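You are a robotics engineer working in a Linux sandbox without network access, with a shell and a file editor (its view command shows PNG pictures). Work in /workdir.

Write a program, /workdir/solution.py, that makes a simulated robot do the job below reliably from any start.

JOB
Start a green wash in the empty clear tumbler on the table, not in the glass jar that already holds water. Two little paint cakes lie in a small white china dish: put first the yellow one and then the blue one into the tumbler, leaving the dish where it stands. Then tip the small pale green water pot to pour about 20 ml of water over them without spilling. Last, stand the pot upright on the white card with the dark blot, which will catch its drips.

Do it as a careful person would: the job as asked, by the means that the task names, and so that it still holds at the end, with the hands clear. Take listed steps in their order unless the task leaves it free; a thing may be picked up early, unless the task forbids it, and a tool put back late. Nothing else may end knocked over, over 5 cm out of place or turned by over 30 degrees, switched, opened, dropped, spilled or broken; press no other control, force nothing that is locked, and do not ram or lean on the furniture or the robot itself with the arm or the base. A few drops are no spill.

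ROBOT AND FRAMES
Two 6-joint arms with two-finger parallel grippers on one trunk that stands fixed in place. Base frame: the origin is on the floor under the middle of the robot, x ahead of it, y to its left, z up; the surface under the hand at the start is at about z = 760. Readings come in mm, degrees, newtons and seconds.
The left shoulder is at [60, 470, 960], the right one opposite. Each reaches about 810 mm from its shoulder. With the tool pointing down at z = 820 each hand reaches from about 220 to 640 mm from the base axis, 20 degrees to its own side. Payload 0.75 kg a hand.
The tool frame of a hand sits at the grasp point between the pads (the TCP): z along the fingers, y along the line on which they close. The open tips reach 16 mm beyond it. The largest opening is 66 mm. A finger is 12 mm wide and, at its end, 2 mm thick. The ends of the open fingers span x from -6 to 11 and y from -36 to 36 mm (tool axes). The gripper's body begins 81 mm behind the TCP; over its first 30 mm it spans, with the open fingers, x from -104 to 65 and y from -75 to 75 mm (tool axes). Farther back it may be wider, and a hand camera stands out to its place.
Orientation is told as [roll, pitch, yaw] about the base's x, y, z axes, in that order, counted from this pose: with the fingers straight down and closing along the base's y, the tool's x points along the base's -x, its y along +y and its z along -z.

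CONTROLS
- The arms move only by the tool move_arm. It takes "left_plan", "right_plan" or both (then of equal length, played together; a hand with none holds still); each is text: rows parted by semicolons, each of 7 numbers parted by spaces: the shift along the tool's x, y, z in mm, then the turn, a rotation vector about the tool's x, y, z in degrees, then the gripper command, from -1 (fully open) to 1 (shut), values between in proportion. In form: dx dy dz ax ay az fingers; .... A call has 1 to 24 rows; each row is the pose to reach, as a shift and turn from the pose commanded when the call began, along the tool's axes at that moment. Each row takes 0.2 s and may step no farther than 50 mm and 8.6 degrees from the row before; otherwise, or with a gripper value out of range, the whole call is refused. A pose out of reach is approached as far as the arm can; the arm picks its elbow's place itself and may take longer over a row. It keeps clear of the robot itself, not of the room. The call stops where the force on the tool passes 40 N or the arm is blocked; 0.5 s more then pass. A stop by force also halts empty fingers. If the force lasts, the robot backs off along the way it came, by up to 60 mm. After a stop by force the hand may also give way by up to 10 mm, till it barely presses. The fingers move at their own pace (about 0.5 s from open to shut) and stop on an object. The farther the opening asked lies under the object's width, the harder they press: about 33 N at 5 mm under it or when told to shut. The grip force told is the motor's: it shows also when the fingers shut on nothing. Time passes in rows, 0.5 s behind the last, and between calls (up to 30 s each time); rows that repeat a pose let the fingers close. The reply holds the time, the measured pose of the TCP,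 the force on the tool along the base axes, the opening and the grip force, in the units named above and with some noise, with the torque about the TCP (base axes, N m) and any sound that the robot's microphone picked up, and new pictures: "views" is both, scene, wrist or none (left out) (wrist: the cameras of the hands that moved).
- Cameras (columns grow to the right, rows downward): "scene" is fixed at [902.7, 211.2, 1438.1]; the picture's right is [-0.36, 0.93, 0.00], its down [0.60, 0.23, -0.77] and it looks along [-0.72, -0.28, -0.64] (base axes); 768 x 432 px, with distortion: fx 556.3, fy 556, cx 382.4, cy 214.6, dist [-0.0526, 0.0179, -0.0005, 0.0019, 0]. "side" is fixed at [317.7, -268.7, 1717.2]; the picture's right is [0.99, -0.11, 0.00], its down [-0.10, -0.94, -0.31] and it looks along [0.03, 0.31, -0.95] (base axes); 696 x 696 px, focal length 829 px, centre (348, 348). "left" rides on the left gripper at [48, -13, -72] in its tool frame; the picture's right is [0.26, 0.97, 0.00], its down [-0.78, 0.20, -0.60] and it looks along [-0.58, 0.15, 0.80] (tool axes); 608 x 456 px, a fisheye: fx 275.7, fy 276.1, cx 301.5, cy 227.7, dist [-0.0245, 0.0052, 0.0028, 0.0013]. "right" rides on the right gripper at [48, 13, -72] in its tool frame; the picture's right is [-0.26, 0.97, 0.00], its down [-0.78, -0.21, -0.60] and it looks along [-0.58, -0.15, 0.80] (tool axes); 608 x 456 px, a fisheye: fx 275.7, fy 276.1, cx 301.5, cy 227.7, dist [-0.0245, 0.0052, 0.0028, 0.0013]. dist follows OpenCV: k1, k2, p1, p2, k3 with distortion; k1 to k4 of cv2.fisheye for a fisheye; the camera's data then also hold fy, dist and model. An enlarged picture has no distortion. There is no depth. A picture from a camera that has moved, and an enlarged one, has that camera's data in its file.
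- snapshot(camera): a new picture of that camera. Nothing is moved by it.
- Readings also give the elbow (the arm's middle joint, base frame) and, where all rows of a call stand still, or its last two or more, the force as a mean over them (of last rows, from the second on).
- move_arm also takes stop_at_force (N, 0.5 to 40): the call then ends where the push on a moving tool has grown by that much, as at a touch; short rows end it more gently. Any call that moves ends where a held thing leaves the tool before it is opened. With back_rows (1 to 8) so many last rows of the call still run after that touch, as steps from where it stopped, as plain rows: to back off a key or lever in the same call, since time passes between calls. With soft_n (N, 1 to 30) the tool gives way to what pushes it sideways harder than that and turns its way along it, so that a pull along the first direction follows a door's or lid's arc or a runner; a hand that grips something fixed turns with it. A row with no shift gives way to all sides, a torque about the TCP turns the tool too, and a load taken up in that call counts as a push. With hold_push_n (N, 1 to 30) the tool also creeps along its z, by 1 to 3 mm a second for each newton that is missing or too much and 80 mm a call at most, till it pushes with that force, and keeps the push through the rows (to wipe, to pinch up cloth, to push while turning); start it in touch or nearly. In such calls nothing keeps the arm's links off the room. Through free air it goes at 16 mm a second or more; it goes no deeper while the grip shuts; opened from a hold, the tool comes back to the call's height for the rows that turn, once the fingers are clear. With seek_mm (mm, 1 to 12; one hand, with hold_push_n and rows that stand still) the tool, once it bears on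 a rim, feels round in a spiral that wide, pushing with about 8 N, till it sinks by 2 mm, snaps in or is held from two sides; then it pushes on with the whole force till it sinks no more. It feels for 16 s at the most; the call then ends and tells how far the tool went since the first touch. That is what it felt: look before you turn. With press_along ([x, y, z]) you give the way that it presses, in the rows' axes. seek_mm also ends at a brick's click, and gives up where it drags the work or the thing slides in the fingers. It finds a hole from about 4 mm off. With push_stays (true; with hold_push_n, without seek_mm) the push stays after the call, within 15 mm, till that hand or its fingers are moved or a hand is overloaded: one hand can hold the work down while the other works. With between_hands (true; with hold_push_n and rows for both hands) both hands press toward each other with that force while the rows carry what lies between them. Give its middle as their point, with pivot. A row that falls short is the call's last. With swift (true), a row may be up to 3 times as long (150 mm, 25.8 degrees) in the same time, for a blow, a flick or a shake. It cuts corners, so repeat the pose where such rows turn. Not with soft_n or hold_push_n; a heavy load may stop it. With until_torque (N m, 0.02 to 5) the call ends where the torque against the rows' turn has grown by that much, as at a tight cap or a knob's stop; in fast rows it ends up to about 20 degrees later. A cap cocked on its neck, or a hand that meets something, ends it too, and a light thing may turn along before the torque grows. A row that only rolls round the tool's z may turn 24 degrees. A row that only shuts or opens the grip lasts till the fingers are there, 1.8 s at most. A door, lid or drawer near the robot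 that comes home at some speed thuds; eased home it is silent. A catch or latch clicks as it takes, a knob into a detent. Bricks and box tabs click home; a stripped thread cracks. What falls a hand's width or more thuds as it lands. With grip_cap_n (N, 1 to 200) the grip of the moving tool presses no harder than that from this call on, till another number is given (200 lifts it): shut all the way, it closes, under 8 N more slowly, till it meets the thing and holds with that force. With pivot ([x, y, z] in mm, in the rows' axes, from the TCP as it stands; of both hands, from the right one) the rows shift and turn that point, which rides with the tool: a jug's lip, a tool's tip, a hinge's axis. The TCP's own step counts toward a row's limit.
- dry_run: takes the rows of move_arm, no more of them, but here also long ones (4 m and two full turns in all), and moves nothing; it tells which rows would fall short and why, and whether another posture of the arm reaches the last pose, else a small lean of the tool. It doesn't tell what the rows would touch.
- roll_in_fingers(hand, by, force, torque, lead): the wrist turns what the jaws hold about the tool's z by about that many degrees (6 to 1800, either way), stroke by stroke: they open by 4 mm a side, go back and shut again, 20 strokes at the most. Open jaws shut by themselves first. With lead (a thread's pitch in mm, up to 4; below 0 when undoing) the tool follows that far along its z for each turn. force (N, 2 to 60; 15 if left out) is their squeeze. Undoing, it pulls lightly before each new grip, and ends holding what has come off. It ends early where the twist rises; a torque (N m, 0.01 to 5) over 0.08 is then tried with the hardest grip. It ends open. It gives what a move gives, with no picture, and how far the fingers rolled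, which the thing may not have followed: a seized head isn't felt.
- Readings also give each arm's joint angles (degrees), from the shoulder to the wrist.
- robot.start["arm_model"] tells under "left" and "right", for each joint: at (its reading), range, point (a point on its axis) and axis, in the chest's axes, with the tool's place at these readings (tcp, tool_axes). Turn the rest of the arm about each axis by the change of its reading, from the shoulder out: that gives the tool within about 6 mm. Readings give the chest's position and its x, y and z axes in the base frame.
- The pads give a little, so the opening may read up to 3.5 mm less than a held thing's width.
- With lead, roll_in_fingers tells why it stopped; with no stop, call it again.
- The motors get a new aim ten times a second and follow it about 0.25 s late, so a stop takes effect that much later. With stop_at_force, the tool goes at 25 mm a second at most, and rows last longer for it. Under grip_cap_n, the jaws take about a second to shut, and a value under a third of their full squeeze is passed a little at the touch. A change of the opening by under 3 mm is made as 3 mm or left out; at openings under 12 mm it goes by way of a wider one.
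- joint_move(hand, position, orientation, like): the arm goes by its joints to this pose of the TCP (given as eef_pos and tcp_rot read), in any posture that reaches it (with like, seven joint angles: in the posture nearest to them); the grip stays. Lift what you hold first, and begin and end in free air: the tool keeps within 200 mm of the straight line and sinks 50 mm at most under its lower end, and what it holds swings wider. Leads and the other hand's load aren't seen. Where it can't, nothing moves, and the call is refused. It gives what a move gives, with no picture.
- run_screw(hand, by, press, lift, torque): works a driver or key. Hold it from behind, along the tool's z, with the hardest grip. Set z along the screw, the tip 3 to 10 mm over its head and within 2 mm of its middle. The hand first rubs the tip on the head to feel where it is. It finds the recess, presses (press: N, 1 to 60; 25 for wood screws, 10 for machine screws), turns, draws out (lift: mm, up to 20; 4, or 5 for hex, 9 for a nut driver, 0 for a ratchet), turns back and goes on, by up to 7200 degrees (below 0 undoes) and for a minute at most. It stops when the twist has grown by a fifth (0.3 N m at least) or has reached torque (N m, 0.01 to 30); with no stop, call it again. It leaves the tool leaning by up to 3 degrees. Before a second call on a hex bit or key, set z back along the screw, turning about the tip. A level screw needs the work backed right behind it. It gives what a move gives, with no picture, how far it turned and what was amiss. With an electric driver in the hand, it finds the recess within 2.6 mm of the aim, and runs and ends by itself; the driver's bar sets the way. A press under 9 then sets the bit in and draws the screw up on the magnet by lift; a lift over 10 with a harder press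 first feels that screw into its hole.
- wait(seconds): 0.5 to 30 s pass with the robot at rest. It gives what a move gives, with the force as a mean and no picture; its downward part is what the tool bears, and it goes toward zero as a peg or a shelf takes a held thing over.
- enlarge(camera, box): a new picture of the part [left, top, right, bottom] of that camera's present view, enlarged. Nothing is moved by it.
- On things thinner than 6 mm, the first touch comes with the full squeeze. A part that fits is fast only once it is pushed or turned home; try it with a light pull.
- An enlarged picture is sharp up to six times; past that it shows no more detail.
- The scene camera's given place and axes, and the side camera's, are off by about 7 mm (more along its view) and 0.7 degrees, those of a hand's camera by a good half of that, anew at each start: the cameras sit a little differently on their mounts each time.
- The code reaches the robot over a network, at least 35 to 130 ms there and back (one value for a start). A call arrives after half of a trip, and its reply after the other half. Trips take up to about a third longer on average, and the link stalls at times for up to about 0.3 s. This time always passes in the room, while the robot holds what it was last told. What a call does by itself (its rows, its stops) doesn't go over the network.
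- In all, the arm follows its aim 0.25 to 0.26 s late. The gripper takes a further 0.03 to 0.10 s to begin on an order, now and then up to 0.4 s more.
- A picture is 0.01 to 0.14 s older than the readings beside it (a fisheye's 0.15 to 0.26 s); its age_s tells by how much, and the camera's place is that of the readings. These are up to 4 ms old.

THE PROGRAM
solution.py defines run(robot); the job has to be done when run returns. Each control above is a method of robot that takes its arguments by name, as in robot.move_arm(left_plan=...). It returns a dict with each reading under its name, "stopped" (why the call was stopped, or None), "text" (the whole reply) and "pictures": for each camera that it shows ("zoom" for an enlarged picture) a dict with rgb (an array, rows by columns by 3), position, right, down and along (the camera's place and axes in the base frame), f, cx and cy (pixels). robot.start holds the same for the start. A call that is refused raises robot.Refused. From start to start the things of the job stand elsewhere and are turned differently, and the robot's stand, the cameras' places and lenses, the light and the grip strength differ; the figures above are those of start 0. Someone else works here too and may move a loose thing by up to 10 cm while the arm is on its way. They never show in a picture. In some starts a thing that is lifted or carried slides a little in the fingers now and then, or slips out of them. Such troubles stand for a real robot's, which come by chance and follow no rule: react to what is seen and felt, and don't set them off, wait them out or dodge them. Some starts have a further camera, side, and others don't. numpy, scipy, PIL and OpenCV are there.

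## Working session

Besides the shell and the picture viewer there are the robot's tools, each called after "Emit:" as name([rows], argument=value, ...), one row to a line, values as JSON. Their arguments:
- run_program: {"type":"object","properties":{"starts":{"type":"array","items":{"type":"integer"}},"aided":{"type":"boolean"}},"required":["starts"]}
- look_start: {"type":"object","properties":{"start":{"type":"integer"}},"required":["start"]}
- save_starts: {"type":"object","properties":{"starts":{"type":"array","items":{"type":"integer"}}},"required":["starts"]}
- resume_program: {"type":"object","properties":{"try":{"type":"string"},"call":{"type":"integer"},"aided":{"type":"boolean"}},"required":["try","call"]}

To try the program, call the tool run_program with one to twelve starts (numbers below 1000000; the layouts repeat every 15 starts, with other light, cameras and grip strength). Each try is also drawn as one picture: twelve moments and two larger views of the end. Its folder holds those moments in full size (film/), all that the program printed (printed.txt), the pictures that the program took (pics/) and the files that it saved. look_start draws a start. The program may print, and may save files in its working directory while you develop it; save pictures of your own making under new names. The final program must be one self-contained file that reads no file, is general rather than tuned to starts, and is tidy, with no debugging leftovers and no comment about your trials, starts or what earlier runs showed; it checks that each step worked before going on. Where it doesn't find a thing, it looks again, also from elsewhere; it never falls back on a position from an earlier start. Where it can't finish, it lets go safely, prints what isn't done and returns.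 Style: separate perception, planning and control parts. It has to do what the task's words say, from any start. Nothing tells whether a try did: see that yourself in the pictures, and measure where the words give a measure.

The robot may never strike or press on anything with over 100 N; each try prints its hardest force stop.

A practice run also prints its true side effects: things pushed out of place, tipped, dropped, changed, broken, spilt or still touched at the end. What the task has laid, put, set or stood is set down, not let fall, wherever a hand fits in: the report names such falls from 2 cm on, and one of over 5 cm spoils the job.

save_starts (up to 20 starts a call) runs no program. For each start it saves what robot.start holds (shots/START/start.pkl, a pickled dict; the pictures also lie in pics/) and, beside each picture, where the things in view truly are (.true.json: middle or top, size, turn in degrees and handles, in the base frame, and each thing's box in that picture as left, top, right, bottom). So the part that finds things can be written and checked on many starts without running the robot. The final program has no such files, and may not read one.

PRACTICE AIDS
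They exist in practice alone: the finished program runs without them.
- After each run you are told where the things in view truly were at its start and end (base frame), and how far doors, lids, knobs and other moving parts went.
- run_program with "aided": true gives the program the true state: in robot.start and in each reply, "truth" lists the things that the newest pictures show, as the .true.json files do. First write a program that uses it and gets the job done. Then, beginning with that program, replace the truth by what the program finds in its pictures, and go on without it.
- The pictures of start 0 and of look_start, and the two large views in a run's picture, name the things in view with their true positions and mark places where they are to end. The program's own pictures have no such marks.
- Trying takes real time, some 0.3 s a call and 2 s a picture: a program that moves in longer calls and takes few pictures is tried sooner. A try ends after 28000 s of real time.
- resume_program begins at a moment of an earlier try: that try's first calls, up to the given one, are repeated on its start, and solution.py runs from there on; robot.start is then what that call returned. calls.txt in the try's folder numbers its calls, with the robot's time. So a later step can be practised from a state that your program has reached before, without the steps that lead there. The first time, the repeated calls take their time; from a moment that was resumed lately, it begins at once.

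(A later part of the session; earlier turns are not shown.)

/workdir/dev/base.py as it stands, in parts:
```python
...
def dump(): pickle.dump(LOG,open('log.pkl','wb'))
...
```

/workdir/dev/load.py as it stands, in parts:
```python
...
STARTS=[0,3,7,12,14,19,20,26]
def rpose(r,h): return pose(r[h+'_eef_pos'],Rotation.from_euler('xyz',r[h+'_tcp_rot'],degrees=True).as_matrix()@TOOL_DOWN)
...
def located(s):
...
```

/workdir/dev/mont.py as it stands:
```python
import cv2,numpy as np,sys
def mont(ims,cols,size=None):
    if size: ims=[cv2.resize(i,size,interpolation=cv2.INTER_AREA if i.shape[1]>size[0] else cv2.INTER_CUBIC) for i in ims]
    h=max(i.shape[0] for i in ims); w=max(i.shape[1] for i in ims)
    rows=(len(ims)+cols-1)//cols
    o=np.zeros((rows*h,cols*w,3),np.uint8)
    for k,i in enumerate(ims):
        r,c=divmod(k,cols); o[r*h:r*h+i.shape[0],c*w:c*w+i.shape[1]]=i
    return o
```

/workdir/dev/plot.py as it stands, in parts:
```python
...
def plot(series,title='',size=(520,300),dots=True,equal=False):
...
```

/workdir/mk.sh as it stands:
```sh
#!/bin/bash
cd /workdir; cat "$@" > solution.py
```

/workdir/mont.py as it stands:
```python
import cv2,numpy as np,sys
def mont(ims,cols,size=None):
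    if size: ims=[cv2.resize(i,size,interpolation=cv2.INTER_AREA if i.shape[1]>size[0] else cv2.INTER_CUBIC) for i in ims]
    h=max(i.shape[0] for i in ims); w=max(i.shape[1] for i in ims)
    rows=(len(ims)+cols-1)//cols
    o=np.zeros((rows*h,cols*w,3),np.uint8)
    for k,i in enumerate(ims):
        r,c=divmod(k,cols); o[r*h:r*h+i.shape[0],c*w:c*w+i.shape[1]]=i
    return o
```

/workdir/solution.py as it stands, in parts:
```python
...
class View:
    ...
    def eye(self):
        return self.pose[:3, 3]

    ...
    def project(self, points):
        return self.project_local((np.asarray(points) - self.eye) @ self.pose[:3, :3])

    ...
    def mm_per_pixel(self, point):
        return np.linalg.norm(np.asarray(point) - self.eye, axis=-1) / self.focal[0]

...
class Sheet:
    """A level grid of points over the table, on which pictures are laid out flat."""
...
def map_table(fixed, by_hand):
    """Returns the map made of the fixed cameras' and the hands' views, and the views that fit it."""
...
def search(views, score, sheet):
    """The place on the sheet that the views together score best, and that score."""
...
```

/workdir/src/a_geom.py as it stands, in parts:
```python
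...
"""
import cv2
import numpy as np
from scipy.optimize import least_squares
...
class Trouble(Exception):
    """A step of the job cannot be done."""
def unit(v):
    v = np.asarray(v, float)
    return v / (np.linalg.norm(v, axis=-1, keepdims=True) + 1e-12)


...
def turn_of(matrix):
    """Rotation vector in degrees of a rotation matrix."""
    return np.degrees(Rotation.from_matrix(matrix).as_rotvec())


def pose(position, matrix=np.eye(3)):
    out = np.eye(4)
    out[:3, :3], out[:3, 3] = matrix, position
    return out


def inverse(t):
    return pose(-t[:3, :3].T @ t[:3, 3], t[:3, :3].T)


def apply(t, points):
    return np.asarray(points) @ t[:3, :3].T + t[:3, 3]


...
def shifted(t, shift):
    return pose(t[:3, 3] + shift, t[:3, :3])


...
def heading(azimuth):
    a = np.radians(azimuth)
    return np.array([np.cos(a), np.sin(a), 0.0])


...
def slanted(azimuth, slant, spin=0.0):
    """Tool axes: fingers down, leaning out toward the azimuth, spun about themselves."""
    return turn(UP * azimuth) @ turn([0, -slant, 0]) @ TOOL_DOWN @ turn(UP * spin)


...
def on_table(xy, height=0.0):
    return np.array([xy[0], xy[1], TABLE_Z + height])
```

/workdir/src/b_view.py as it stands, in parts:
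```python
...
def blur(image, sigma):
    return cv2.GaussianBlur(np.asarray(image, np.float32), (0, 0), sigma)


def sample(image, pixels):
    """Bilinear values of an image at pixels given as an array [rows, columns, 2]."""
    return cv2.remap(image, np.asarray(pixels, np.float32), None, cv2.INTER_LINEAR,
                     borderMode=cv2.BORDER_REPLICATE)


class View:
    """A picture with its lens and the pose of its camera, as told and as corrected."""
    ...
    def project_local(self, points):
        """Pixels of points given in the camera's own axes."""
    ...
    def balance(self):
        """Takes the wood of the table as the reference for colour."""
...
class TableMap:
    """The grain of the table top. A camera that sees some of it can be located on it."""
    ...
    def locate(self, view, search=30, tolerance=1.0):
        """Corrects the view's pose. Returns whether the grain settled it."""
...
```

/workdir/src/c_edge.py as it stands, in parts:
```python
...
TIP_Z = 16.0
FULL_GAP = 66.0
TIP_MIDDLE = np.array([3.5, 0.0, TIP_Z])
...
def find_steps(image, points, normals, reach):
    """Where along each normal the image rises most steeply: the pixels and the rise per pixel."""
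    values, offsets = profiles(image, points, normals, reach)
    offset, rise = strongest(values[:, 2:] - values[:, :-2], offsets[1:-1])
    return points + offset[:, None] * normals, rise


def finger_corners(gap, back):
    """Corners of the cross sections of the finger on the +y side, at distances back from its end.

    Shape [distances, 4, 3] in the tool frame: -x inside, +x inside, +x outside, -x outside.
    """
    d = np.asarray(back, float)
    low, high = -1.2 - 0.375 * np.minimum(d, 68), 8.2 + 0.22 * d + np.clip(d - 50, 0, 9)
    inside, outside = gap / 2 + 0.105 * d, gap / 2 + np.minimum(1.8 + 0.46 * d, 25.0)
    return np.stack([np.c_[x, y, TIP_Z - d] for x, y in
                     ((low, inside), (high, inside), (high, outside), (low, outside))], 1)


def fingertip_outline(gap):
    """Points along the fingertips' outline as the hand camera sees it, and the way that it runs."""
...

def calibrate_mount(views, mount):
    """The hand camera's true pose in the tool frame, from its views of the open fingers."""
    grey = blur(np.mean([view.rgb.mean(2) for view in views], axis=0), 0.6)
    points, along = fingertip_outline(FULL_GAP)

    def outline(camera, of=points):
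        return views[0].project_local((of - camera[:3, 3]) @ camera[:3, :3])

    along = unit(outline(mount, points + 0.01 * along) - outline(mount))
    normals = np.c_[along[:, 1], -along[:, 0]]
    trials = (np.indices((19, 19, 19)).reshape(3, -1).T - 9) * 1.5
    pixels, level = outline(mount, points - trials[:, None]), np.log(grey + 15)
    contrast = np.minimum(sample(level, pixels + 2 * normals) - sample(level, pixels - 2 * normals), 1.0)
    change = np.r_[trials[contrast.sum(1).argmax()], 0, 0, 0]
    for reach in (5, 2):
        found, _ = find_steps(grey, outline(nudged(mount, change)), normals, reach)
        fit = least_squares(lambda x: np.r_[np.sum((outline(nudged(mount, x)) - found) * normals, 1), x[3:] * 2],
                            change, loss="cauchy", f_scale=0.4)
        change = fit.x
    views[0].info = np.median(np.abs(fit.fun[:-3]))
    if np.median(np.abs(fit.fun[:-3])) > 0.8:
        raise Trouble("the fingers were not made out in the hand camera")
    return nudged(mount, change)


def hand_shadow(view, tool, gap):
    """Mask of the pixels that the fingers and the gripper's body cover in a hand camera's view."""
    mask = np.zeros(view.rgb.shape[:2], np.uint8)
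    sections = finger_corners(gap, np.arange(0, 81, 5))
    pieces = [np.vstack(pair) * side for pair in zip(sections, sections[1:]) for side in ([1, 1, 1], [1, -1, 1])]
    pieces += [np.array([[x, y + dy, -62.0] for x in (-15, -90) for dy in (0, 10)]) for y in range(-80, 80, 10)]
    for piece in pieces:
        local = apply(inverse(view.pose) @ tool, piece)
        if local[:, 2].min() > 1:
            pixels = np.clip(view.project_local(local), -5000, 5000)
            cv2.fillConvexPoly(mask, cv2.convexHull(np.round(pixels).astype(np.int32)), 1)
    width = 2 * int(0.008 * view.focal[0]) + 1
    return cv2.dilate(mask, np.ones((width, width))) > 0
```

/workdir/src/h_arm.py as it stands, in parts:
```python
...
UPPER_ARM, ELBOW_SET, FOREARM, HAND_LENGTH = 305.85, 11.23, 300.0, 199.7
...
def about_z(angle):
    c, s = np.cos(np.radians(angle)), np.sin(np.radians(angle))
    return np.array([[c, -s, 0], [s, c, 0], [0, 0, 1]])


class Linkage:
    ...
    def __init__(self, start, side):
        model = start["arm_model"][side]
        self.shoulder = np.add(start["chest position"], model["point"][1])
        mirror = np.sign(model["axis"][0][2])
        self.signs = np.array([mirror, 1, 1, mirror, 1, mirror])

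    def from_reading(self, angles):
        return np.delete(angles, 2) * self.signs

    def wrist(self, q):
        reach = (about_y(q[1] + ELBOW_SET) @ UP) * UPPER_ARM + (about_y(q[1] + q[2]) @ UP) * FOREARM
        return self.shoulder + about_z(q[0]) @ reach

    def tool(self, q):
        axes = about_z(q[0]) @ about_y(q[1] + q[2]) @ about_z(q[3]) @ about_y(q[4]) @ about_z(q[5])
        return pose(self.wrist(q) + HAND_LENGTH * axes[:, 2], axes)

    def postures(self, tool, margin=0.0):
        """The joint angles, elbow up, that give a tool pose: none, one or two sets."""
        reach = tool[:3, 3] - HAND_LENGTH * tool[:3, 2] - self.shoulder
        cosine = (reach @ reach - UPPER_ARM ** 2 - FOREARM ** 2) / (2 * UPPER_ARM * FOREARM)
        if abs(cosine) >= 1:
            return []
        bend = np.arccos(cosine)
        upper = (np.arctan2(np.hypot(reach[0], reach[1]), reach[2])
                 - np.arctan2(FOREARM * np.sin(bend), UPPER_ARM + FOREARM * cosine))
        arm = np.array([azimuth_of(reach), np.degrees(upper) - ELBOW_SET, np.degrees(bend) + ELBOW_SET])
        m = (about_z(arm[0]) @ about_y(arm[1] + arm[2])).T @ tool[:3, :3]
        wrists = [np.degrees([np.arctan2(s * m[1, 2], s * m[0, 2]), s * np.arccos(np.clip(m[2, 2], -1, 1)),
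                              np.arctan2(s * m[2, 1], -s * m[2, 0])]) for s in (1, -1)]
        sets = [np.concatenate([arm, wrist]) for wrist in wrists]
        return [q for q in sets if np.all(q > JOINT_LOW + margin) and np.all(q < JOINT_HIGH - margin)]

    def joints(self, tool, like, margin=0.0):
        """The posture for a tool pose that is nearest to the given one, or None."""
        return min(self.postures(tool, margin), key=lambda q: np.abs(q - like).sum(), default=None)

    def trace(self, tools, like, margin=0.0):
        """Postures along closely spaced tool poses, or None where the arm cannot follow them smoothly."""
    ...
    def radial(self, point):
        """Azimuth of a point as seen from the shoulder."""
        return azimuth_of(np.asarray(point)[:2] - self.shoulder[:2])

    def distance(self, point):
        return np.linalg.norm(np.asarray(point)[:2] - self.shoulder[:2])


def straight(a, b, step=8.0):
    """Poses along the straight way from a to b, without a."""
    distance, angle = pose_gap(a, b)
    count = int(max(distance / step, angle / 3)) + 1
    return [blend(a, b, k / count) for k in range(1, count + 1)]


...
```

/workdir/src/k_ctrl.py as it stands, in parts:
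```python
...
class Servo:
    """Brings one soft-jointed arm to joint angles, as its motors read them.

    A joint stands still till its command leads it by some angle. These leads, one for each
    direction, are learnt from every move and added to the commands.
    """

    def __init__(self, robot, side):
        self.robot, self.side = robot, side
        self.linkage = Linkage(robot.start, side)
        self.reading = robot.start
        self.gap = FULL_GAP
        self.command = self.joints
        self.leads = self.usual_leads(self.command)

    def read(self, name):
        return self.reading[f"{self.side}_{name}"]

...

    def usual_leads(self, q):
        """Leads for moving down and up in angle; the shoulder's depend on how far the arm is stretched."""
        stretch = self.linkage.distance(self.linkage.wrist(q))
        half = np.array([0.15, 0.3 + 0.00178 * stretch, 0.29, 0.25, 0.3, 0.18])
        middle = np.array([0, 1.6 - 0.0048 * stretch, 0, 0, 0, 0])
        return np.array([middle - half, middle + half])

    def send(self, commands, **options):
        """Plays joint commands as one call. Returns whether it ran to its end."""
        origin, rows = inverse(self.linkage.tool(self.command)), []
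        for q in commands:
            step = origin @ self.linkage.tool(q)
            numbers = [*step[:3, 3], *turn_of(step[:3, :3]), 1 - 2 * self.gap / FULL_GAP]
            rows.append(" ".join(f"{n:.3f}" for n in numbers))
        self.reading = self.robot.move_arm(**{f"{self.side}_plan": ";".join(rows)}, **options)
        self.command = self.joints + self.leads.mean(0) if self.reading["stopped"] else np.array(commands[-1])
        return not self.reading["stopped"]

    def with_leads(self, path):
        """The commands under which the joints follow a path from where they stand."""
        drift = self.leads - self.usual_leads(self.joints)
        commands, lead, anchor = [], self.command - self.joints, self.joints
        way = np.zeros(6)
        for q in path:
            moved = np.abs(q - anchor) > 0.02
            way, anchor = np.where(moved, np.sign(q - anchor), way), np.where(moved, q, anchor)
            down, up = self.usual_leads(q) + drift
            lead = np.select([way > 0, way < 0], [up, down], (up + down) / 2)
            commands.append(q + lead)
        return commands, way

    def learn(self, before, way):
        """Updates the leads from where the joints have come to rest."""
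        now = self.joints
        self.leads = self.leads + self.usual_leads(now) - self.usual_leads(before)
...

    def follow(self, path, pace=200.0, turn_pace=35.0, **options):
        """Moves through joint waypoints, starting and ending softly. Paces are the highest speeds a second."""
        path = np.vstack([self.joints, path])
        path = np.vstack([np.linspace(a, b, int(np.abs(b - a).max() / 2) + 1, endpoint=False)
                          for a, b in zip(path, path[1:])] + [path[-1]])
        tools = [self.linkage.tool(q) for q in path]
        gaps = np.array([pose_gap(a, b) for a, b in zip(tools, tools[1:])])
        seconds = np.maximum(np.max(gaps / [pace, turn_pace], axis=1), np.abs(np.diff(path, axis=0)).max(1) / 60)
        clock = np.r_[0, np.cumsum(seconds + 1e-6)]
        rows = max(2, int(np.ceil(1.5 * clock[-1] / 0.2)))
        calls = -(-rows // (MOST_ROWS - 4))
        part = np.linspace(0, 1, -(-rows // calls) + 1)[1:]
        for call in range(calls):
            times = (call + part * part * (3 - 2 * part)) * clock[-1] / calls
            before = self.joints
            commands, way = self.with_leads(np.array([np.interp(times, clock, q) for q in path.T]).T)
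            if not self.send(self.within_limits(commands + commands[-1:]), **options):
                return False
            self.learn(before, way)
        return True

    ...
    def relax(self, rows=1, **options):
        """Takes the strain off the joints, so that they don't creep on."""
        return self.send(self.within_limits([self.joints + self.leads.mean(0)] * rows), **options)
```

View /workdir/v/a.png

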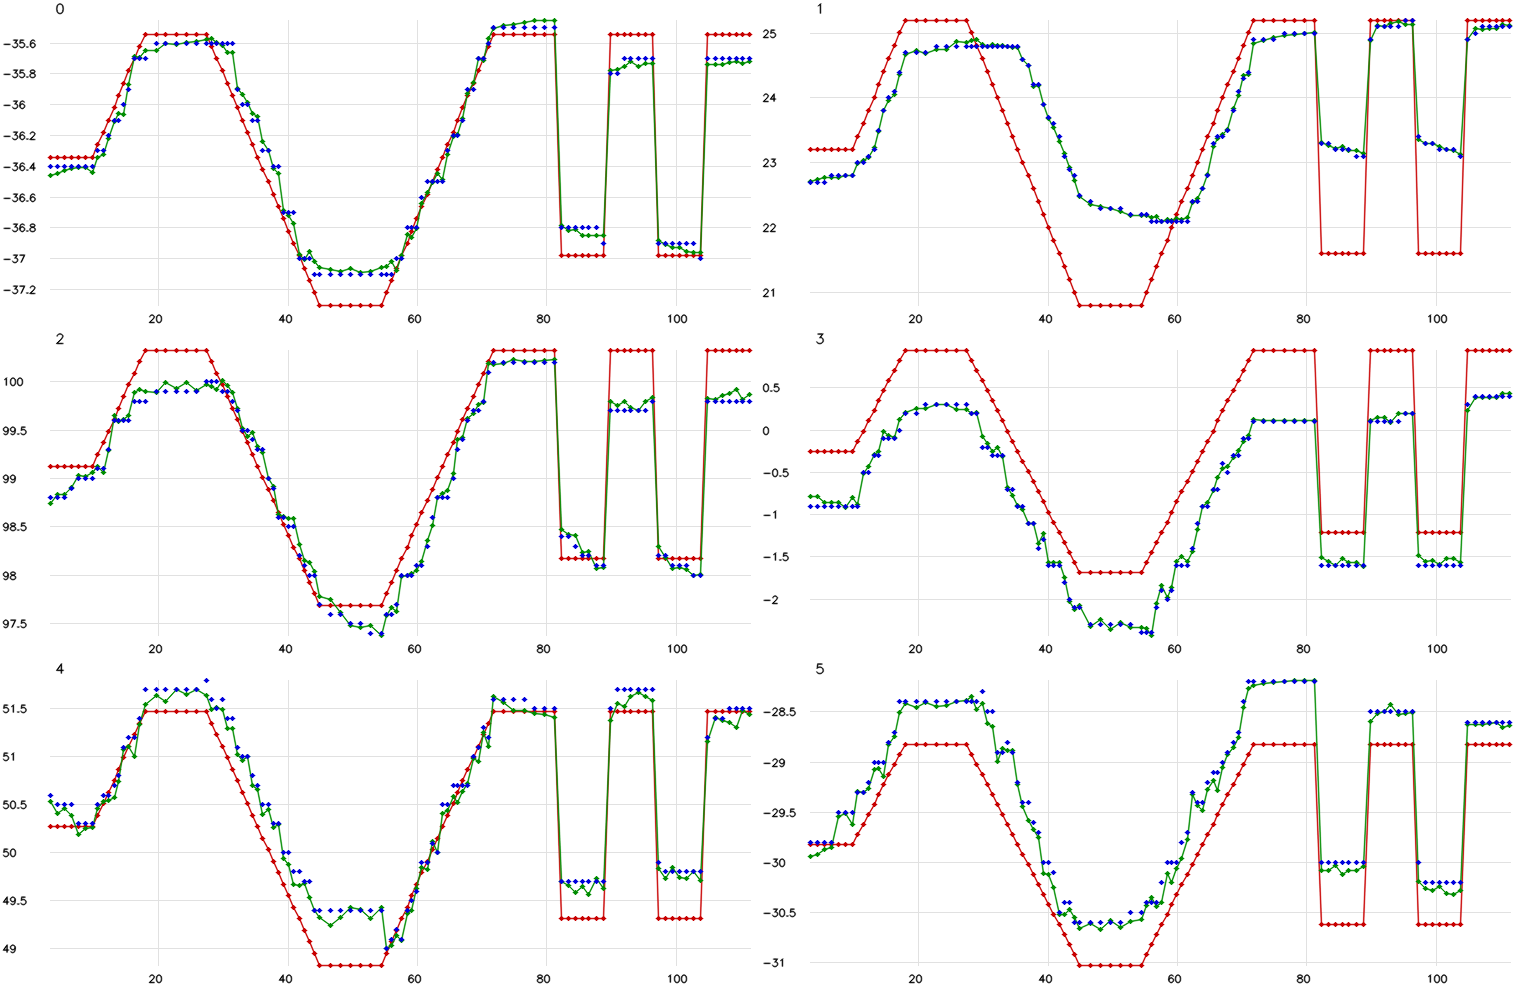

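```bash
cd /workdir; cat > dev/e7.py <<'E'
import pickle
def run(robot):
    S=Servo(robot,'left'); K=S.linkage; log=[]
    def rec(tag,pic=False): log.append((tag,S.reading['clock'],S.command.copy(),S.joints,K.from_reading(S.read('joint angles')),S.read_pose,robot.snapshot(camera='left')['pictures']['left'] if pic else None))
    p=[425,200,900]; T=pose(p,slanted(K.radial(p),8,-30)); S.follow([K.joints(T,S.joints)]); rec('go'); S.relax(3); rec('rel',1)
    for i in range(10): S.send([S.command]); rec('0',i%3==0)
    for i in range(12): S.send([S.command+np.array([0,0,0,0,0,.01])*(-1)**i]); rec('1',i%3==0)
    for i in range(12): S.send([S.command+np.array([.05,0,0,0,0,0])*(-1)**i]*4); rec('2',i%3==0)
    for i in range(12): S.send([S.command+np.array([0,0,0,0,0,3])*(-1)**i]*2); rec('3')
    for i in range(6): S.gap=[30,20][i%2]; S.send([S.command]*3); rec('4')
    pickle.dump(log,open('log.pkl','wb'))
E
./mk.sh src/*.py dev/e7.py
cat > v/p1.py <<'E'
exec(open('/workdir/dev/load.py').read())
L=pickle.load(open(sorted(glob.glob('runs/*_start0/log.pkl'))[-1],'rb'))
for tag in '01234':
    q=np.array([l[3]-l[2] for l in L if l[0]==tag]); p=np.array([l[5][:3,3] for l in L if l[0]==tag]); print(tag,'std q',q.std(0),'std p',p.std(0),'step',np.diff(p,axis=0).std(0))
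V=[View(l[6]) for l in L if l[6] is not None]
for v in V: v.balance()
M=TableMap(V[:1])
for v in V[1:]:
    M.locate(v,search=10); print('read move',v.told[:3,3]-V[0].told[:3,3],turn_of(v.told[:3,:3]@V[0].told[:3,:3].T),'seen-read',v.pose[:3,3]-v.told[:3,3],turn_of(v.pose[:3,:3]@v.told[:3,:3].T))
E
```

```text
(no output)
```

Emit:
run_program(starts=[0])

```text
start 0: the program ran to its end; ended at 59 s after 67 calls; force stops 0; side effects: none; picture: runs/011_start0/film.png
truly, at the start (base frame, mm): lemon yellow cake middle [420.0, 201.0, 768.0], turned -90.0 degrees; spare rinsing glass middle [483.0, -3.0, 806.0], turned 97.0 degrees; cobalt blue cake middle [430.0, 190.0, 776.0], turned -92.0 degrees; celadon water pot middle [471.0, -132.0, 787.0], turned 164.0 degrees; blotted card middle [375.0, -214.0, 761.0], turned 96.0 degrees; china tinting dish middle [425.0, 200.0, 772.0], turned -90.0 degrees
truly, at the end (base frame, mm): lemon yellow cake middle [420.0, 201.0, 768.0], turned -90.0 degrees; spare rinsing glass middle [483.0, -3.0, 806.0], turned 97.0 degrees; cobalt blue cake middle [430.0, 190.0, 776.0], turned -92.0 degrees; celadon water pot middle [471.0, -132.0, 787.0], turned 164.0 degrees; blotted card middle [375.0, -214.0, 761.0], turned 96.0 degrees; china tinting dish middle [425.0, 200.0, 772.0], turned -90.0 degrees; quill pen middle [584.0, 239.0, 763.0], turned -91.0 degrees; brown pencil stub middle [596.0, 233.0, 762.0], turned -92.0 degrees; fine red brush middle [609.0, 239.0, 761.0], turned -91.0 degrees; dip pen middle [625.0, 228.0, 764.0], turned -90.0 degrees; slant palette middle [676.0, 233.0, 772.0], turned -90.0 degrees; wooden cover middle [675.0, 231.0, 763.0], turned -90.0 degrees; gilt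 ink stick middle [674.0, 154.0, 764.0], turned -90.0 degrees; right ribbon tab middle [678.0, 166.0, 763.0], turned to -1.0 degrees (shut 0.0, open 50.0); gamboge lump middle [686.0, 220.0, 776.0], turned -90.0 degrees; natural sponge middle [675.0, 325.0, 779.0]
truly, parts that move: right ribbon tab turns from 0 (shut) to 50 (open) degrees: -1 at the start, -1 to -1 on the way, -1 at the end
```

```bash
cd /workdir; python v/p1.py
```

```text
0 std q [0.01 0.04 0.04 0.   0.01 0.01] std p [0.16 0.14 0.09] step [0.1  0.05 0.05]
1 std q [0.01 0.04 0.07 0.03 0.06 0.06] std p [0.21 0.13 0.51] step [0.07 0.12 0.1 ]
2 std q [0.05 0.02 0.04 0.03 0.02 0.05] std p [0.21 0.17 0.13] step [0.09 0.06 0.07]
3 std q [0.02 0.02 0.06 0.04 0.11 0.35] std p [0.29 0.16 0.21] step [0.11 0.16 0.25]
4 std q [0.02 0.02 0.04 0.15 0.04 0.1 ] std p [0.24 0.29 0.22] step [0.43 0.58 0.16]
read move [-0.1  0.   0.1] [-0.    0.01  0.01] seen-read [ 0.13  0.08 -0.05] [0.   0.01 0.  ]
read move [-0.1  0.2  0.2] [0.   0.03 0.03] seen-read [ 0.07  0.01 -0.05] [ 0.01 -0.    0.  ]
read move [-0.1  0.4  0.3] [0.01 0.04 0.05] seen-read [ 0.09 -0.05  0.01] [ 0.    0.01 -0.  ]
read move [-0.1  0.5  0.5] [0.   0.05 0.07] seen-read [ 0.1  -0.08 -0.03] [ 0.01  0.01 -0.01]
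read move [-0.5  0.8  0.6] [0.07 0.16 0.08] seen-read [ 0.4  -0.18  0.  ] [-0.02 -0.03 -0.01]
read move [-0.2  0.7  1. ] [0.03 0.12 0.09] seen-read [ 0.25 -0.26  0.09] [ 0.01  0.   -0.02]
read move [0.1 0.5 1.4] [0.02 0.08 0.09] seen-read [ 0.09 -0.11  0.05] [-0.01  0.01 -0.01]
read move [0.2 0.4 1.6] [-0.01  0.06  0.1 ] seen-read [ 0.01 -0.02  0.09] [-0.01 -0.01 -0.01]
read move [0.3 0.6 1.7] [-0.01  0.05  0.08] seen-read [-0.08 -0.06  0.07] [-0.01 -0.01 -0.01]
read move [0.4 0.6 2. ] [-0.06  0.04  0.07] seen-read [-0.03 -0.06  0.01] [ 0.01 -0.02 -0.01]
read move [0.5 0.8 2.2] [-0.07  0.03  0.08] seen-read [-0.02 -0.16  0.02] [ 0.02 -0.02 -0.01]
read move [0.5 1.  2.3] [-0.07  0.04  0.08] seen-read [ 0.05 -0.15  0.05] [ 0.02 -0.01 -0.01]
```

```bash
cd /workdir
python - <<'E'
import re
s=open('src/c_edge.py').read()
a=s.index('def calibrate_mount'); b=s.index('def hand_shadow')
s=s[:a]+'''def calibrate_mount(views, mount):
    """The hand camera's true pose in the tool frame, from its views of the open fingers."""
    grey = blur(np.mean([view.rgb.mean(2) for view in views], axis=0), 0.6)
    points, along = fingertip_outline(FULL_GAP)

    def outline(shift):
        return views[0].project_local((points - shift - mount[:3, 3]) @ mount[:3, :3])

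    along = unit(outline(-0.01 * along) - outline(0))
    normals = np.c_[along[:, 1], -along[:, 0]]
    trials = (np.indices((19, 19, 19)).reshape(3, -1).T - 9) * 1.5
    pixels, level = outline(trials[:, None]), np.log(grey + 15)
    contrast = np.minimum(sample(level, pixels + 2 * normals) - sample(level, pixels - 2 * normals), 1.0)
    shift = trials[contrast.sum(1).argmax()]
    for reach in (5, 2):
        found, _ = find_steps(grey, outline(shift), normals, reach)
        fit = least_squares(lambda x: np.sum((outline(x) - found) * normals, 1), shift, loss="cauchy", f_scale=0.4)
        shift = fit.x
    views[0].info = np.abs(fit.fun).mean()
    if np.median(np.abs(fit.fun)) > 0.8:
        raise Trouble("the fingers were not made out in the hand camera")
    return shifted(mount, shift)


'''+s[b:]
open('src/c_edge.py','w').write(s)
E
cat > v/t6.py <<'E'
exec(open('/workdir/dev/load.py').read())
D=[]
for s in STARTS:
    L=located(s)
    for h in('left','right'):
        V=[l for l in L if l['cam']==h and l['tag'] in('start','survey')]
        D.append(([l['v'] for l in V],inverse(rpose(V[0]['read'],h))@V[0]['v'].told))
        if s in(0,7,20): print(s,h,np.array([l['v'].gain for l in L if l['cam']==h and not l['zoom']]).T.round(2).tolist())
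for a,b in((.375,.22),(.355,.24),(.395,.2),(.375,.24),(.355,.22),(.395,.22),(.375,.2)):
    def finger_corners(gap, back):
        d = np.asarray(back, float)
        low, high = -1.2 - a * np.minimum(d, 68), 8.2 + b * d + np.clip(d - 50, 0, 9)
        inside, outside = gap / 2 + 0.105 * d, gap / 2 + np.minimum(1.8 + 0.46 * d, 25.0)
        return np.stack([np.c_[x, y, TIP_Z - d] for x, y in ((low, inside), (high, inside), (high, outside), (low, outside))], 1)
    o=[];r=[]
    for V,m in D: o.append((calibrate_mount(V,m)-m)[:3,3]); r.append(V[0].info)
    print(a,b,np.mean(r).round(3),np.mean(o,0),np.std(o,0))
E
python v/t6.py
```

```text
0 left [[0.99, 1.02, 1.08, 0.98, 1.06, 1.17], [0.93, 0.97, 1.02, 0.93, 0.99, 1.11], [0.87, 0.92, 0.97, 0.87, 0.91, 1.08]]
0 right [[0.92, 0.95, 0.94, 0.99, 0.96, 1.02], [0.87, 0.91, 0.9, 0.96, 0.91, 0.97], [0.83, 0.86, 0.85, 0.91, 0.87, 0.91]]
7 left [[1.07, 1.23, 1.14, 1.09, 1.17, 1.31], [1.01, 1.17, 1.07, 1.03, 1.1, 1.24], [0.99, 1.15, 1.05, 1.01, 1.05, 1.25]]
7 right [[1.04, 1.24, 1.11, 1.18, 1.09, 1.05], [1.04, 1.25, 1.09, 1.18, 1.08, 1.04], [1.03, 1.27, 1.1, 1.22, 1.07, 1.05]]
20 left [[0.89, 1.01, 1.12, 0.97, 1.02, 1.05], [0.86, 0.96, 1.07, 0.94, 0.97, 1.02], [0.82, 0.93, 1.05, 0.9, 0.9, 1.02]]
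20 right [[1.06, 1.05, 1.14, 1.15, 1.09, 1.19], [0.93, 0.92, 1.0, 1.01, 0.96, 1.03], [0.85, 0.84, 0.92, 0.94, 0.87, 0.96]]
0.375 0.22 0.328 [-0.8  -0.65  0.93] [3.28 2.44 3.91]
0.355 0.24 0.446 [-0.53 -0.65  0.97] [3.27 2.44 3.9 ]
0.395 0.2 0.296 [-1.09 -0.64  0.92] [3.28 2.43 3.91]
0.375 0.24 0.448 [-0.71 -0.65  1.08] [3.27 2.44 3.89]
0.355 0.22 0.379 [-0.67 -0.65  0.77] [3.28 2.44 3.91]
0.395 0.22 0.361 [-0.93 -0.64  1.1 ] [3.28 2.45 3.91]
0.375 0.2 0.309 [-0.92 -0.64  0.71] [3.25 2.43 3.86]
```

```bash
cd /workdir; python - <<'E'
s=open('src/c_edge.py').read()
s=s.replace("-1.2 - 0.375 * np.minimum(d, 68), 8.2 + 0.22 * d","-1.2 - 0.39 * np.minimum(d, 66), 8.2 + 0.205 * d")
s=s.replace("""    pieces += [np.array([[x, y + dy, -62.0] for x in (-15, -90) for dy in (0, 10)]) for y in range(-80, 80, 10)]
""","""    pieces += [np.array([[x, y + dy, z] for x, z in ((-15, -62), (-90, -62), (-15, -78)) for dy in (0, 10)])
               for y in range(-80, 80, 10)]
""")
open('src/c_edge.py','w').write(s)
s=open('src/h_arm.py').read()
s=s.replace('''        self.signs = np.array([mirror, 1, 1, mirror, 1, mirror])

''','''        self.signs = np.array([mirror, 1, 1, mirror, 1, mirror])
        self.lean, self.roll = np.eye(3), 0.0

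    def corrected(self, read, true):
        """A copy that gives the true tool pose near the place where one read and one true pose were taken."""
        other = copy.copy(self)
        other.shoulder = self.shoulder + true[:3, 3] - read[:3, 3]
        other.roll = turn_of(read[:3, :3].T @ true[:3, :3])[2]
        other.lean = true[:3, :3] @ about_z(-other.roll) @ read[:3, :3].T
        return other

''')
s=s.replace("return pose(self.wrist(q) + HAND_LENGTH * axes[:, 2], axes)","return pose(self.wrist(q) + HAND_LENGTH * axes[:, 2], self.lean @ axes @ about_z(self.roll))")
s=s.replace("        reach = tool[:3, 3] - HAND_LENGTH * tool[:3, 2] - self.shoulder\n","        axes = self.lean.T @ tool[:3, :3] @ about_z(-self.roll)\n        reach = tool[:3, 3] - HAND_LENGTH * axes[:, 2] - self.shoulder\n")
s=s.replace(".T @ tool[:3, :3]\n        wrists",".T @ axes\n        wrists")
open('src/h_arm.py','w').write(s)
s=open('src/a_geom.py').read()
s=s.replace("import cv2\n","import copy\n\nimport cv2\n")
open('src/a_geom.py','w').write(s)
s=open('src/k_ctrl.py').read()
s=s.replace("half = np.array([0.15, 0.3 + 0.00178 * stretch, 0.29, 0.25, 0.3, 0.18])","half = np.array([0.1, 0.2 + 0.00178 * stretch, 0.2, 0.2, 0.2, 0.15])")
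a=s.index("    def with_leads"); b=s.index("    def follow")
s=s[:a]+'''    def with_leads(self, path):
        """The commands under which the joints follow a path from where they stand, and their last directions."""
        commands, anchor, way = [], self.joints, np.zeros(6)
        for q in path:
            moved = np.abs(q - anchor) > 0.08
            way, anchor = np.where(moved, np.sign(q - anchor), way), np.where(moved, q, anchor)
            commands.append(q + self.lead(q, way))
        return commands, way

    def learn(self, before, way):
        """Updates the bias from where the joints have come to rest."""
        now = self.joints
        rate = np.where(np.abs(now - before) > 3, 0.8, 0.4) * np.abs(way)
        self.bias += rate * (self.command - now - self.lead(now, way))

'''+s[b:]
a=s.index("    def usual_leads"); b=s.index("    def send")
s=s[:a]+'''    def lead(self, q, way=0):
        """How far the command must lead joints that move in these directions (-1, 0 or 1)."""
        stretch = self.linkage.distance(self.linkage.wrist(q))
        friction = np.array([0.1, 0.25 + 0.0017 * stretch, 0.2, 0.2, 0.2, 0.15])
        sag = np.array([0, 1.6 - 0.0048 * stretch, 0, 0, 0, 0])
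        return self.bias + sag + friction * way

'''+s[b:]
s=s.replace("self.leads = self.usual_leads(self.command)","self.bias = np.zeros(6)")
s=s.replace("self.joints + self.leads.mean(0) if","self.joints + self.lead(self.joints) if").replace("[self.joints + self.leads.mean(0)] * rows","[self.joints + self.lead(self.joints)] * rows")
s=s.replace('''    A joint stands still till its command leads it by some angle. These leads, one for each
    direction, are learnt from every move and added to the commands.
''','''    A joint stands still till its command leads it by some angle. The commands allow for this
    friction, for the sag under the arm's weight, and for a bias that is learnt from every move.
''')
s+='''
class Arm(Servo):
    """An arm that knows where its tool truly is, by locating its hand camera on the table map."""

    def __init__(self, robot, side):
        super().__init__(robot, side)
        self.view = View(robot.start["pictures"][side])
        self.view.balance()
        self.mount = self.told_mount = inverse(self.read_pose) @ self.view.told
        self.model = self.linkage
        self.table = None
        self.located = False

    @property
    def pose(self):
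        return self.model.tool(self.joints)

    def believe(self, view):
        """Corrects the arm's model by a view whose true pose is known."""
        self.model = self.linkage.corrected(view.told @ inverse(self.told_mount), view.pose @ inverse(self.mount))

    def look(self):
        """A view from the hand at rest, located on the table map where that can be done."""
        self.relax(rows=2, views="wrist")
        view = View(self.reading["pictures"][self.side])
        view.pose, view.gain = self.pose @ self.mount, self.view.gain
        view.hidden = hand_shadow(view, self.pose, self.read("finger_gap"))
        view.balance()
        self.view = view
        self.located = self.table is not None and (self.table.locate(view) or self.table.locate(view, search=70))
        if self.located:
            self.believe(view)
        return view

    def enlarge(self, point, radius):
        """An enlarged view of what lies round a point of the last view."""
        half = max(radius / self.view.mm_per_pixel(point), 40)
        middle = np.clip(self.view.project(point), 10, self.view.size - 10)
        box = np.r_[np.maximum(middle - half, 0), np.minimum(middle + half, self.view.size)]
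        zoom = View(self.robot.enlarge(camera=self.side, box=[int(n) for n in box])["pictures"]["zoom"])
        zoom.pose, zoom.gain = self.view.pose @ inverse(self.view.told) @ zoom.told, self.view.gain
        zoom.hidden = hand_shadow(zoom, zoom.pose @ inverse(zoom.told) @ self.view.told @ inverse(self.view.told)
                                  @ self.view.told @ inverse(self.mount), self.read("finger_gap"))
        return zoom

    def swing_to(self, q, **options):
        """Goes to a posture by the straight way of the joints."""
        if not self.follow([q], **options):
            raise Trouble(f"the {self.side} arm was stopped on its way: {self.reading['stopped']}")

    def glide(self, tools, pace=120.0, **options):
        """Moves the tool along straight lines through the poses. Returns whether it ran unstopped."""
        ends = [self.pose, *tools]
        path = self.model.trace([tool for a, b in zip(ends, ends[1:]) for tool in straight(a, b)], self.joints, -4)
        if path is None:
            raise Trouble(f"a pose is out of the {self.side} arm's reach")
        return self.follow(path, pace, **options)

    def miss(self, tool):
        """From where the fingertips are to where they should be."""
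        return apply(tool, TIP_MIDDLE) - apply(self.pose, TIP_MIDDLE)

    def settle(self, tool, tolerance, tries=4):
        """Corrects the tool's pose till the fingertips are within the tolerance, or the tries are used up."""
        for _ in range(tries):
            if np.linalg.norm(self.miss(tool)) < tolerance or not self.glide([tool]):
                break
        return np.linalg.norm(self.miss(tool)) < tolerance

    def set_fingers(self, gap, **options):
        """Opens or shuts the fingers to a gap and returns the gap that they have then."""
        self.gap = gap
        self.relax(rows=4, **options)
        return self.read("finger_gap")

'''
s=s.replace('''        zoom.hidden = hand_shadow(zoom, zoom.pose @ inverse(zoom.told) @ self.view.told @ inverse(self.view.told)
                                  @ self.view.told @ inverse(self.mount), self.read("finger_gap"))
''','''        zoom.hidden = hand_shadow(zoom, self.view.pose @ inverse(self.mount), self.read("finger_gap"))
''')
open('src/k_ctrl.py','w').write(s)
E
cat > dev/dbg.py <<'E'
import pickle
np.set_printoptions(suppress=True,precision=2,linewidth=200)
LOG=[]
def keep(tag,view,**k):
    v=copy.copy(view); d=dict(v.__dict__); LOG.append(dict(tag=tag,view=d,**k))
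def dump(**k): pickle.dump((LOG,k),open('log.pkl','wb'))
def fixed_zoom(robot,name,view,point,radius):
    half=radius/view.mm_per_pixel(point); m=view.project(point); box=np.r_[np.maximum(m-half,0),np.minimum(m+half,view.size)]
    z=View(robot.enlarge(camera=name,box=[int(n) for n in box])['pictures']['zoom']); z.pose,z.gain=view.pose@inverse(view.told)@z.told,view.gain; return z
def survey(robot):
    arms={s:Arm(robot,s) for s in('left','right')}; views={s:[a.view] for s,a in arms.items()}
    def post(a,p,slant=0,spin=0): return a.model.joints(pose(p,slanted(a.model.radial(p),slant,spin)),[0,0,90,0,60,0])
    for s,sg in(('left',1),('right',-1)):
        a=arms[s]
        for p in([330,285*sg,1060],[400,155*sg,960]): a.swing_to(post(a,p),pace=350,turn_pace=50); views[s].insert(0,a.look())
        a.park=post(a,[260,480*sg,1060]); a.swing_to(a.park,pace=350,turn_pace=50)
        a.mount=calibrate_mount(views[s],a.told_mount)
        for v in views[s]: v.pose=v.told@inverse(a.told_mount)@a.mount
    fixed={n:View(robot.snapshot(camera=n)['pictures'][n]) for n in('scene','side') if n in robot.start['pictures']}
    for v in fixed.values(): v.balance()
    table,placed=map_table(list(fixed.values()),list(views.values()))
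    for s,a in arms.items():
        a.table=table; a.believe(views[s][0])
        for v in views[s]: v.hidden=hand_shadow(v,v.pose@inverse(a.mount),FULL_GAP)
    sheet=Sheet([220,-380],[680,480])
    at={k:search(placed,globals()[k+'_score'],sheet)[0] for k in('dish','tumbler','pot','card')}
    print(at); return arms,fixed,table,at,post
E
cat >> dev/load.py <<'E'
def runlog(run,s):
    LOG,k=pickle.load(open(glob.glob(f'/workdir/runs/{run:03d}_start{s}/log.pkl')[0],'rb'))
    for l in LOG:
        v=View.__new__(View); v.__dict__.update(l['view']); l['v']=v
    return LOG,k
def show(ims,cols,size=None): cv2.imwrite('/workdir/v/a.png',mont(ims,cols,size)[...,::-1])
E
cat > dev/e8.py <<'E'
def run(robot):
    arms,fixed,table,at,post=survey(robot); L,R=arms['left'],arms['right']
    def view_from(a,xy,h,back,z,slant,tag,rad):
        az=a.model.radial(xy); p=on_table(xy,z)-heading(az)*back
        hi=post(a,[p[0],p[1],max(p[2],930)],slant); a.swing_to(hi); a.look()
        T=pose(p,slanted(az,slant)); a.glide([T]); m=[a.miss(T)]; v=a.look(); print(tag,a.located,getattr(v,'info',0),'miss',m[0],a.miss(T))
        keep(tag+'w',v); keep(tag,a.enlarge(on_table(xy,h),rad))
        for i in range(3): a.glide([T]); print('    ',a.miss(T))
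        a.glide([a.model.tool(hi)])
    try:
        view_from(L,at['dish'],12,30,140,0,'dish',50)
        view_from(L,at['dish'],12,70,45,30,'dish',50)
        view_from(L,at['dish'],12,130,35,30,'dish',50)
        view_from(L,at['tumbler'],45,110,60,35,'tumbler',75)
        view_from(L,at['tumbler'],45,30,150,20,'tumbler',75)
        L.swing_to(L.park)
        view_from(R,at['pot'],28,20,130,5,'pot',42)
        view_from(R,at['pot'],28,70,40,32,'pot',42)
        view_from(R,at['pot'],28,60,75,25,'pot',42)
        view_from(R,at['pot'],28,30,95,15,'pot',42)
    finally: dump(at=at)
E
./mk.sh src/*.py dev/dbg.py dev/e8.py; python -c "exec(open('solution.py').read())"
```

```text
(no output)
```

Emit:
run_program(starts=[0])

```text
start 0: the program crashed; ended at 60 s after 23 calls; force stops 0; side effects: none; picture: runs/012_start0/film.png
truly, at the start (base frame, mm): lemon yellow cake middle [420.0, 201.0, 768.0], turned -90.0 degrees; spare rinsing glass middle [483.0, -3.0, 806.0], turned 97.0 degrees; cobalt blue cake middle [430.0, 190.0, 776.0], turned -92.0 degrees; celadon water pot middle [471.0, -132.0, 787.0], turned 164.0 degrees; blotted card middle [375.0, -214.0, 761.0], turned 96.0 degrees; china tinting dish middle [425.0, 200.0, 772.0], turned -90.0 degrees
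truly, at the end (base frame, mm): lemon yellow cake middle [420.0, 201.0, 768.0], turned -90.0 degrees; spare rinsing glass middle [483.0, -3.0, 806.0], turned 97.0 degrees; cobalt blue cake middle [430.0, 190.0, 776.0], turned -92.0 degrees; celadon water pot middle [471.0, -132.0, 787.0], turned 164.0 degrees; blotted card middle [375.0, -214.0, 761.0], turned 96.0 degrees; china tinting dish middle [425.0, 200.0, 772.0], turned -90.0 degrees; quill pen middle [584.0, 239.0, 763.0], turned -91.0 degrees; brown pencil stub middle [596.0, 233.0, 762.0], turned -92.0 degrees; fine red brush middle [609.0, 239.0, 761.0], turned -91.0 degrees; dip pen middle [625.0, 228.0, 764.0], turned -90.0 degrees; slant palette middle [676.0, 233.0, 772.0], turned -90.0 degrees; wooden cover middle [675.0, 231.0, 763.0], turned -90.0 degrees; natural sponge middle [675.0, 325.0, 779.0]; gamboge lump middle [686.0, 220.0, 776.0], turned -90.0 degrees; cut glass dish middle [675.0, 328.0, 774.0], turned -90.0 degrees; gilt ink stick middle [674.0, 154.0, 764.0], turned -90.0 degrees
truly, parts that move: right ribbon tab turns from 0 (shut) to 50 (open) degrees: -1 at the start, -1 to -1 on the way, -1 at the end; embosser lever turns from 0 (shut) to 50 (open) degrees: -0 at the start, -0 to -0 on the way, -0 at the end; embossing die slides from 0 (shut) to 12 (open) mm: 0 at the start, 0 to 0 on the way, 0 at the end
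{'dish': array([422., 196.]), 'tumbler': array([481.,  -5.]), 'pot': array([ 467., -134.]), 'card': array([ 373., -209.])}
dish True (474, 469, np.float64(0.16), np.float64(0.03)) miss [-0.62  3.41 -2.78] [-0.55  3.46 -2.78]
     [-0.43  2.54 -2.28]
     [1.09 1.23 0.01]
     [ 1.19 -0.39 -0.21]
Traceback (most recent call last):
  File "solution.py", line 949, in run
    view_from(L,at['dish'],12,70,45,30,'dish',50)
    ~~~~~~~~~^^^^^^^^^^^^^^^^^^^^^^^^^^^^^^^^^^^^
  File "solution.py", line 943, in view_from
    T=pose(p,slanted(az,slant)); a.glide([T]); m=[a.miss(T)]; v=a.look(); print(tag,a.located,getattr(v,'info',0),'miss',m[0],a.miss(T))
                                 ~~~~~~~^^^^^
  File "solution.py", line 891, in glide
    raise Trouble(f"a pose is out of the {self.side} arm's reach")
<run_path>.Trouble: a pose is out of the left arm's reach
```

```bash
cd /workdir; cat >> dev/dbg.py <<'E'
MOVES=[]
_send=Servo.send
def _logged(self,commands,**o):
    b=self.joints; c0=self.command.copy(); t0=self.reading['clock']; r=_send(self,commands,**o)
    MOVES.append(dict(side=self.side,before=b,c0=c0,cmds=np.array(commands),after=self.joints,t0=t0,t=self.reading['clock'],stopped=self.reading['stopped'],F=self.read('wrist_force'),gap=self.read('finger_gap'))); return r
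Servo.send=_logged
def dump(**k): pickle.dump((LOG,dict(k,moves=MOVES)),open('log.pkl','wb'))
E
cat > dev/e8.py <<'E'
def run(robot):
    arms,fixed,table,at,post=survey(robot); L,R=arms['left'],arms['right']
    rng=np.random.default_rng(1)
    def view_from(a,xy,h,back,z,slant,tag,rad):
        az=a.model.radial(xy); p=on_table(xy,z)-heading(az)*back
        def q(p): return a.linkage.joints(pose(p-(a.model.shoulder-a.linkage.shoulder),slanted(a.linkage.radial(p-(a.model.shoulder-a.linkage.shoulder)),slant)),[0,0,90,0,20,0])
        hi=q(np.array([p[0],p[1],max(p[2]+40,930)])); a.swing_to(hi); a.look()
        a.follow([q(p+[0,0,d]) for d in(40,20,0)],120); v=a.look(); print(tag,a.located,end=' ')
        keep(tag+'w',v); keep(tag,a.enlarge(on_table(xy,h),rad))
        t=q(p)
        for i in range(2): a.follow([t])
        a.follow([q(p+[0,0,d]) for d in(20,40)]+[hi])
    try:
        view_from(L,at['dish'],12,30,140,0,'dish',50)
        view_from(L,at['dish'],12,70,45,30,'dish',50)
        view_from(L,at['dish'],12,130,35,30,'dish',50)
        view_from(L,at['tumbler'],45,120,60,35,'tumbler',75)
        view_from(L,at['tumbler'],45,30,150,20,'tumbler',75)
        L.swing_to(L.park)
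        view_from(R,at['pot'],28,20,130,5,'pot',42)
        view_from(R,at['pot'],28,80,40,32,'pot',42)
        view_from(R,at['pot'],28,60,85,25,'pot',42)
        view_from(R,at['pot'],28,30,100,15,'pot',42)
        for i in range(8):
            p=np.array([rng.uniform(330,480),rng.uniform(-250,-50),rng.uniform(930,980)]); T=pose(p,slanted(R.model.radial(p),rng.uniform(5,20),rng.uniform(-60,60)))
            R.swing_to(R.model.joints(T,R.joints))
            for d in(-30,-10,0,0):
                T=shifted(T,[0,0,d]); R.glide([T],60)
    finally: dump(at=at)
E
./mk.sh src/*.py dev/dbg.py dev/e8.py
```

```text
(no output)
```

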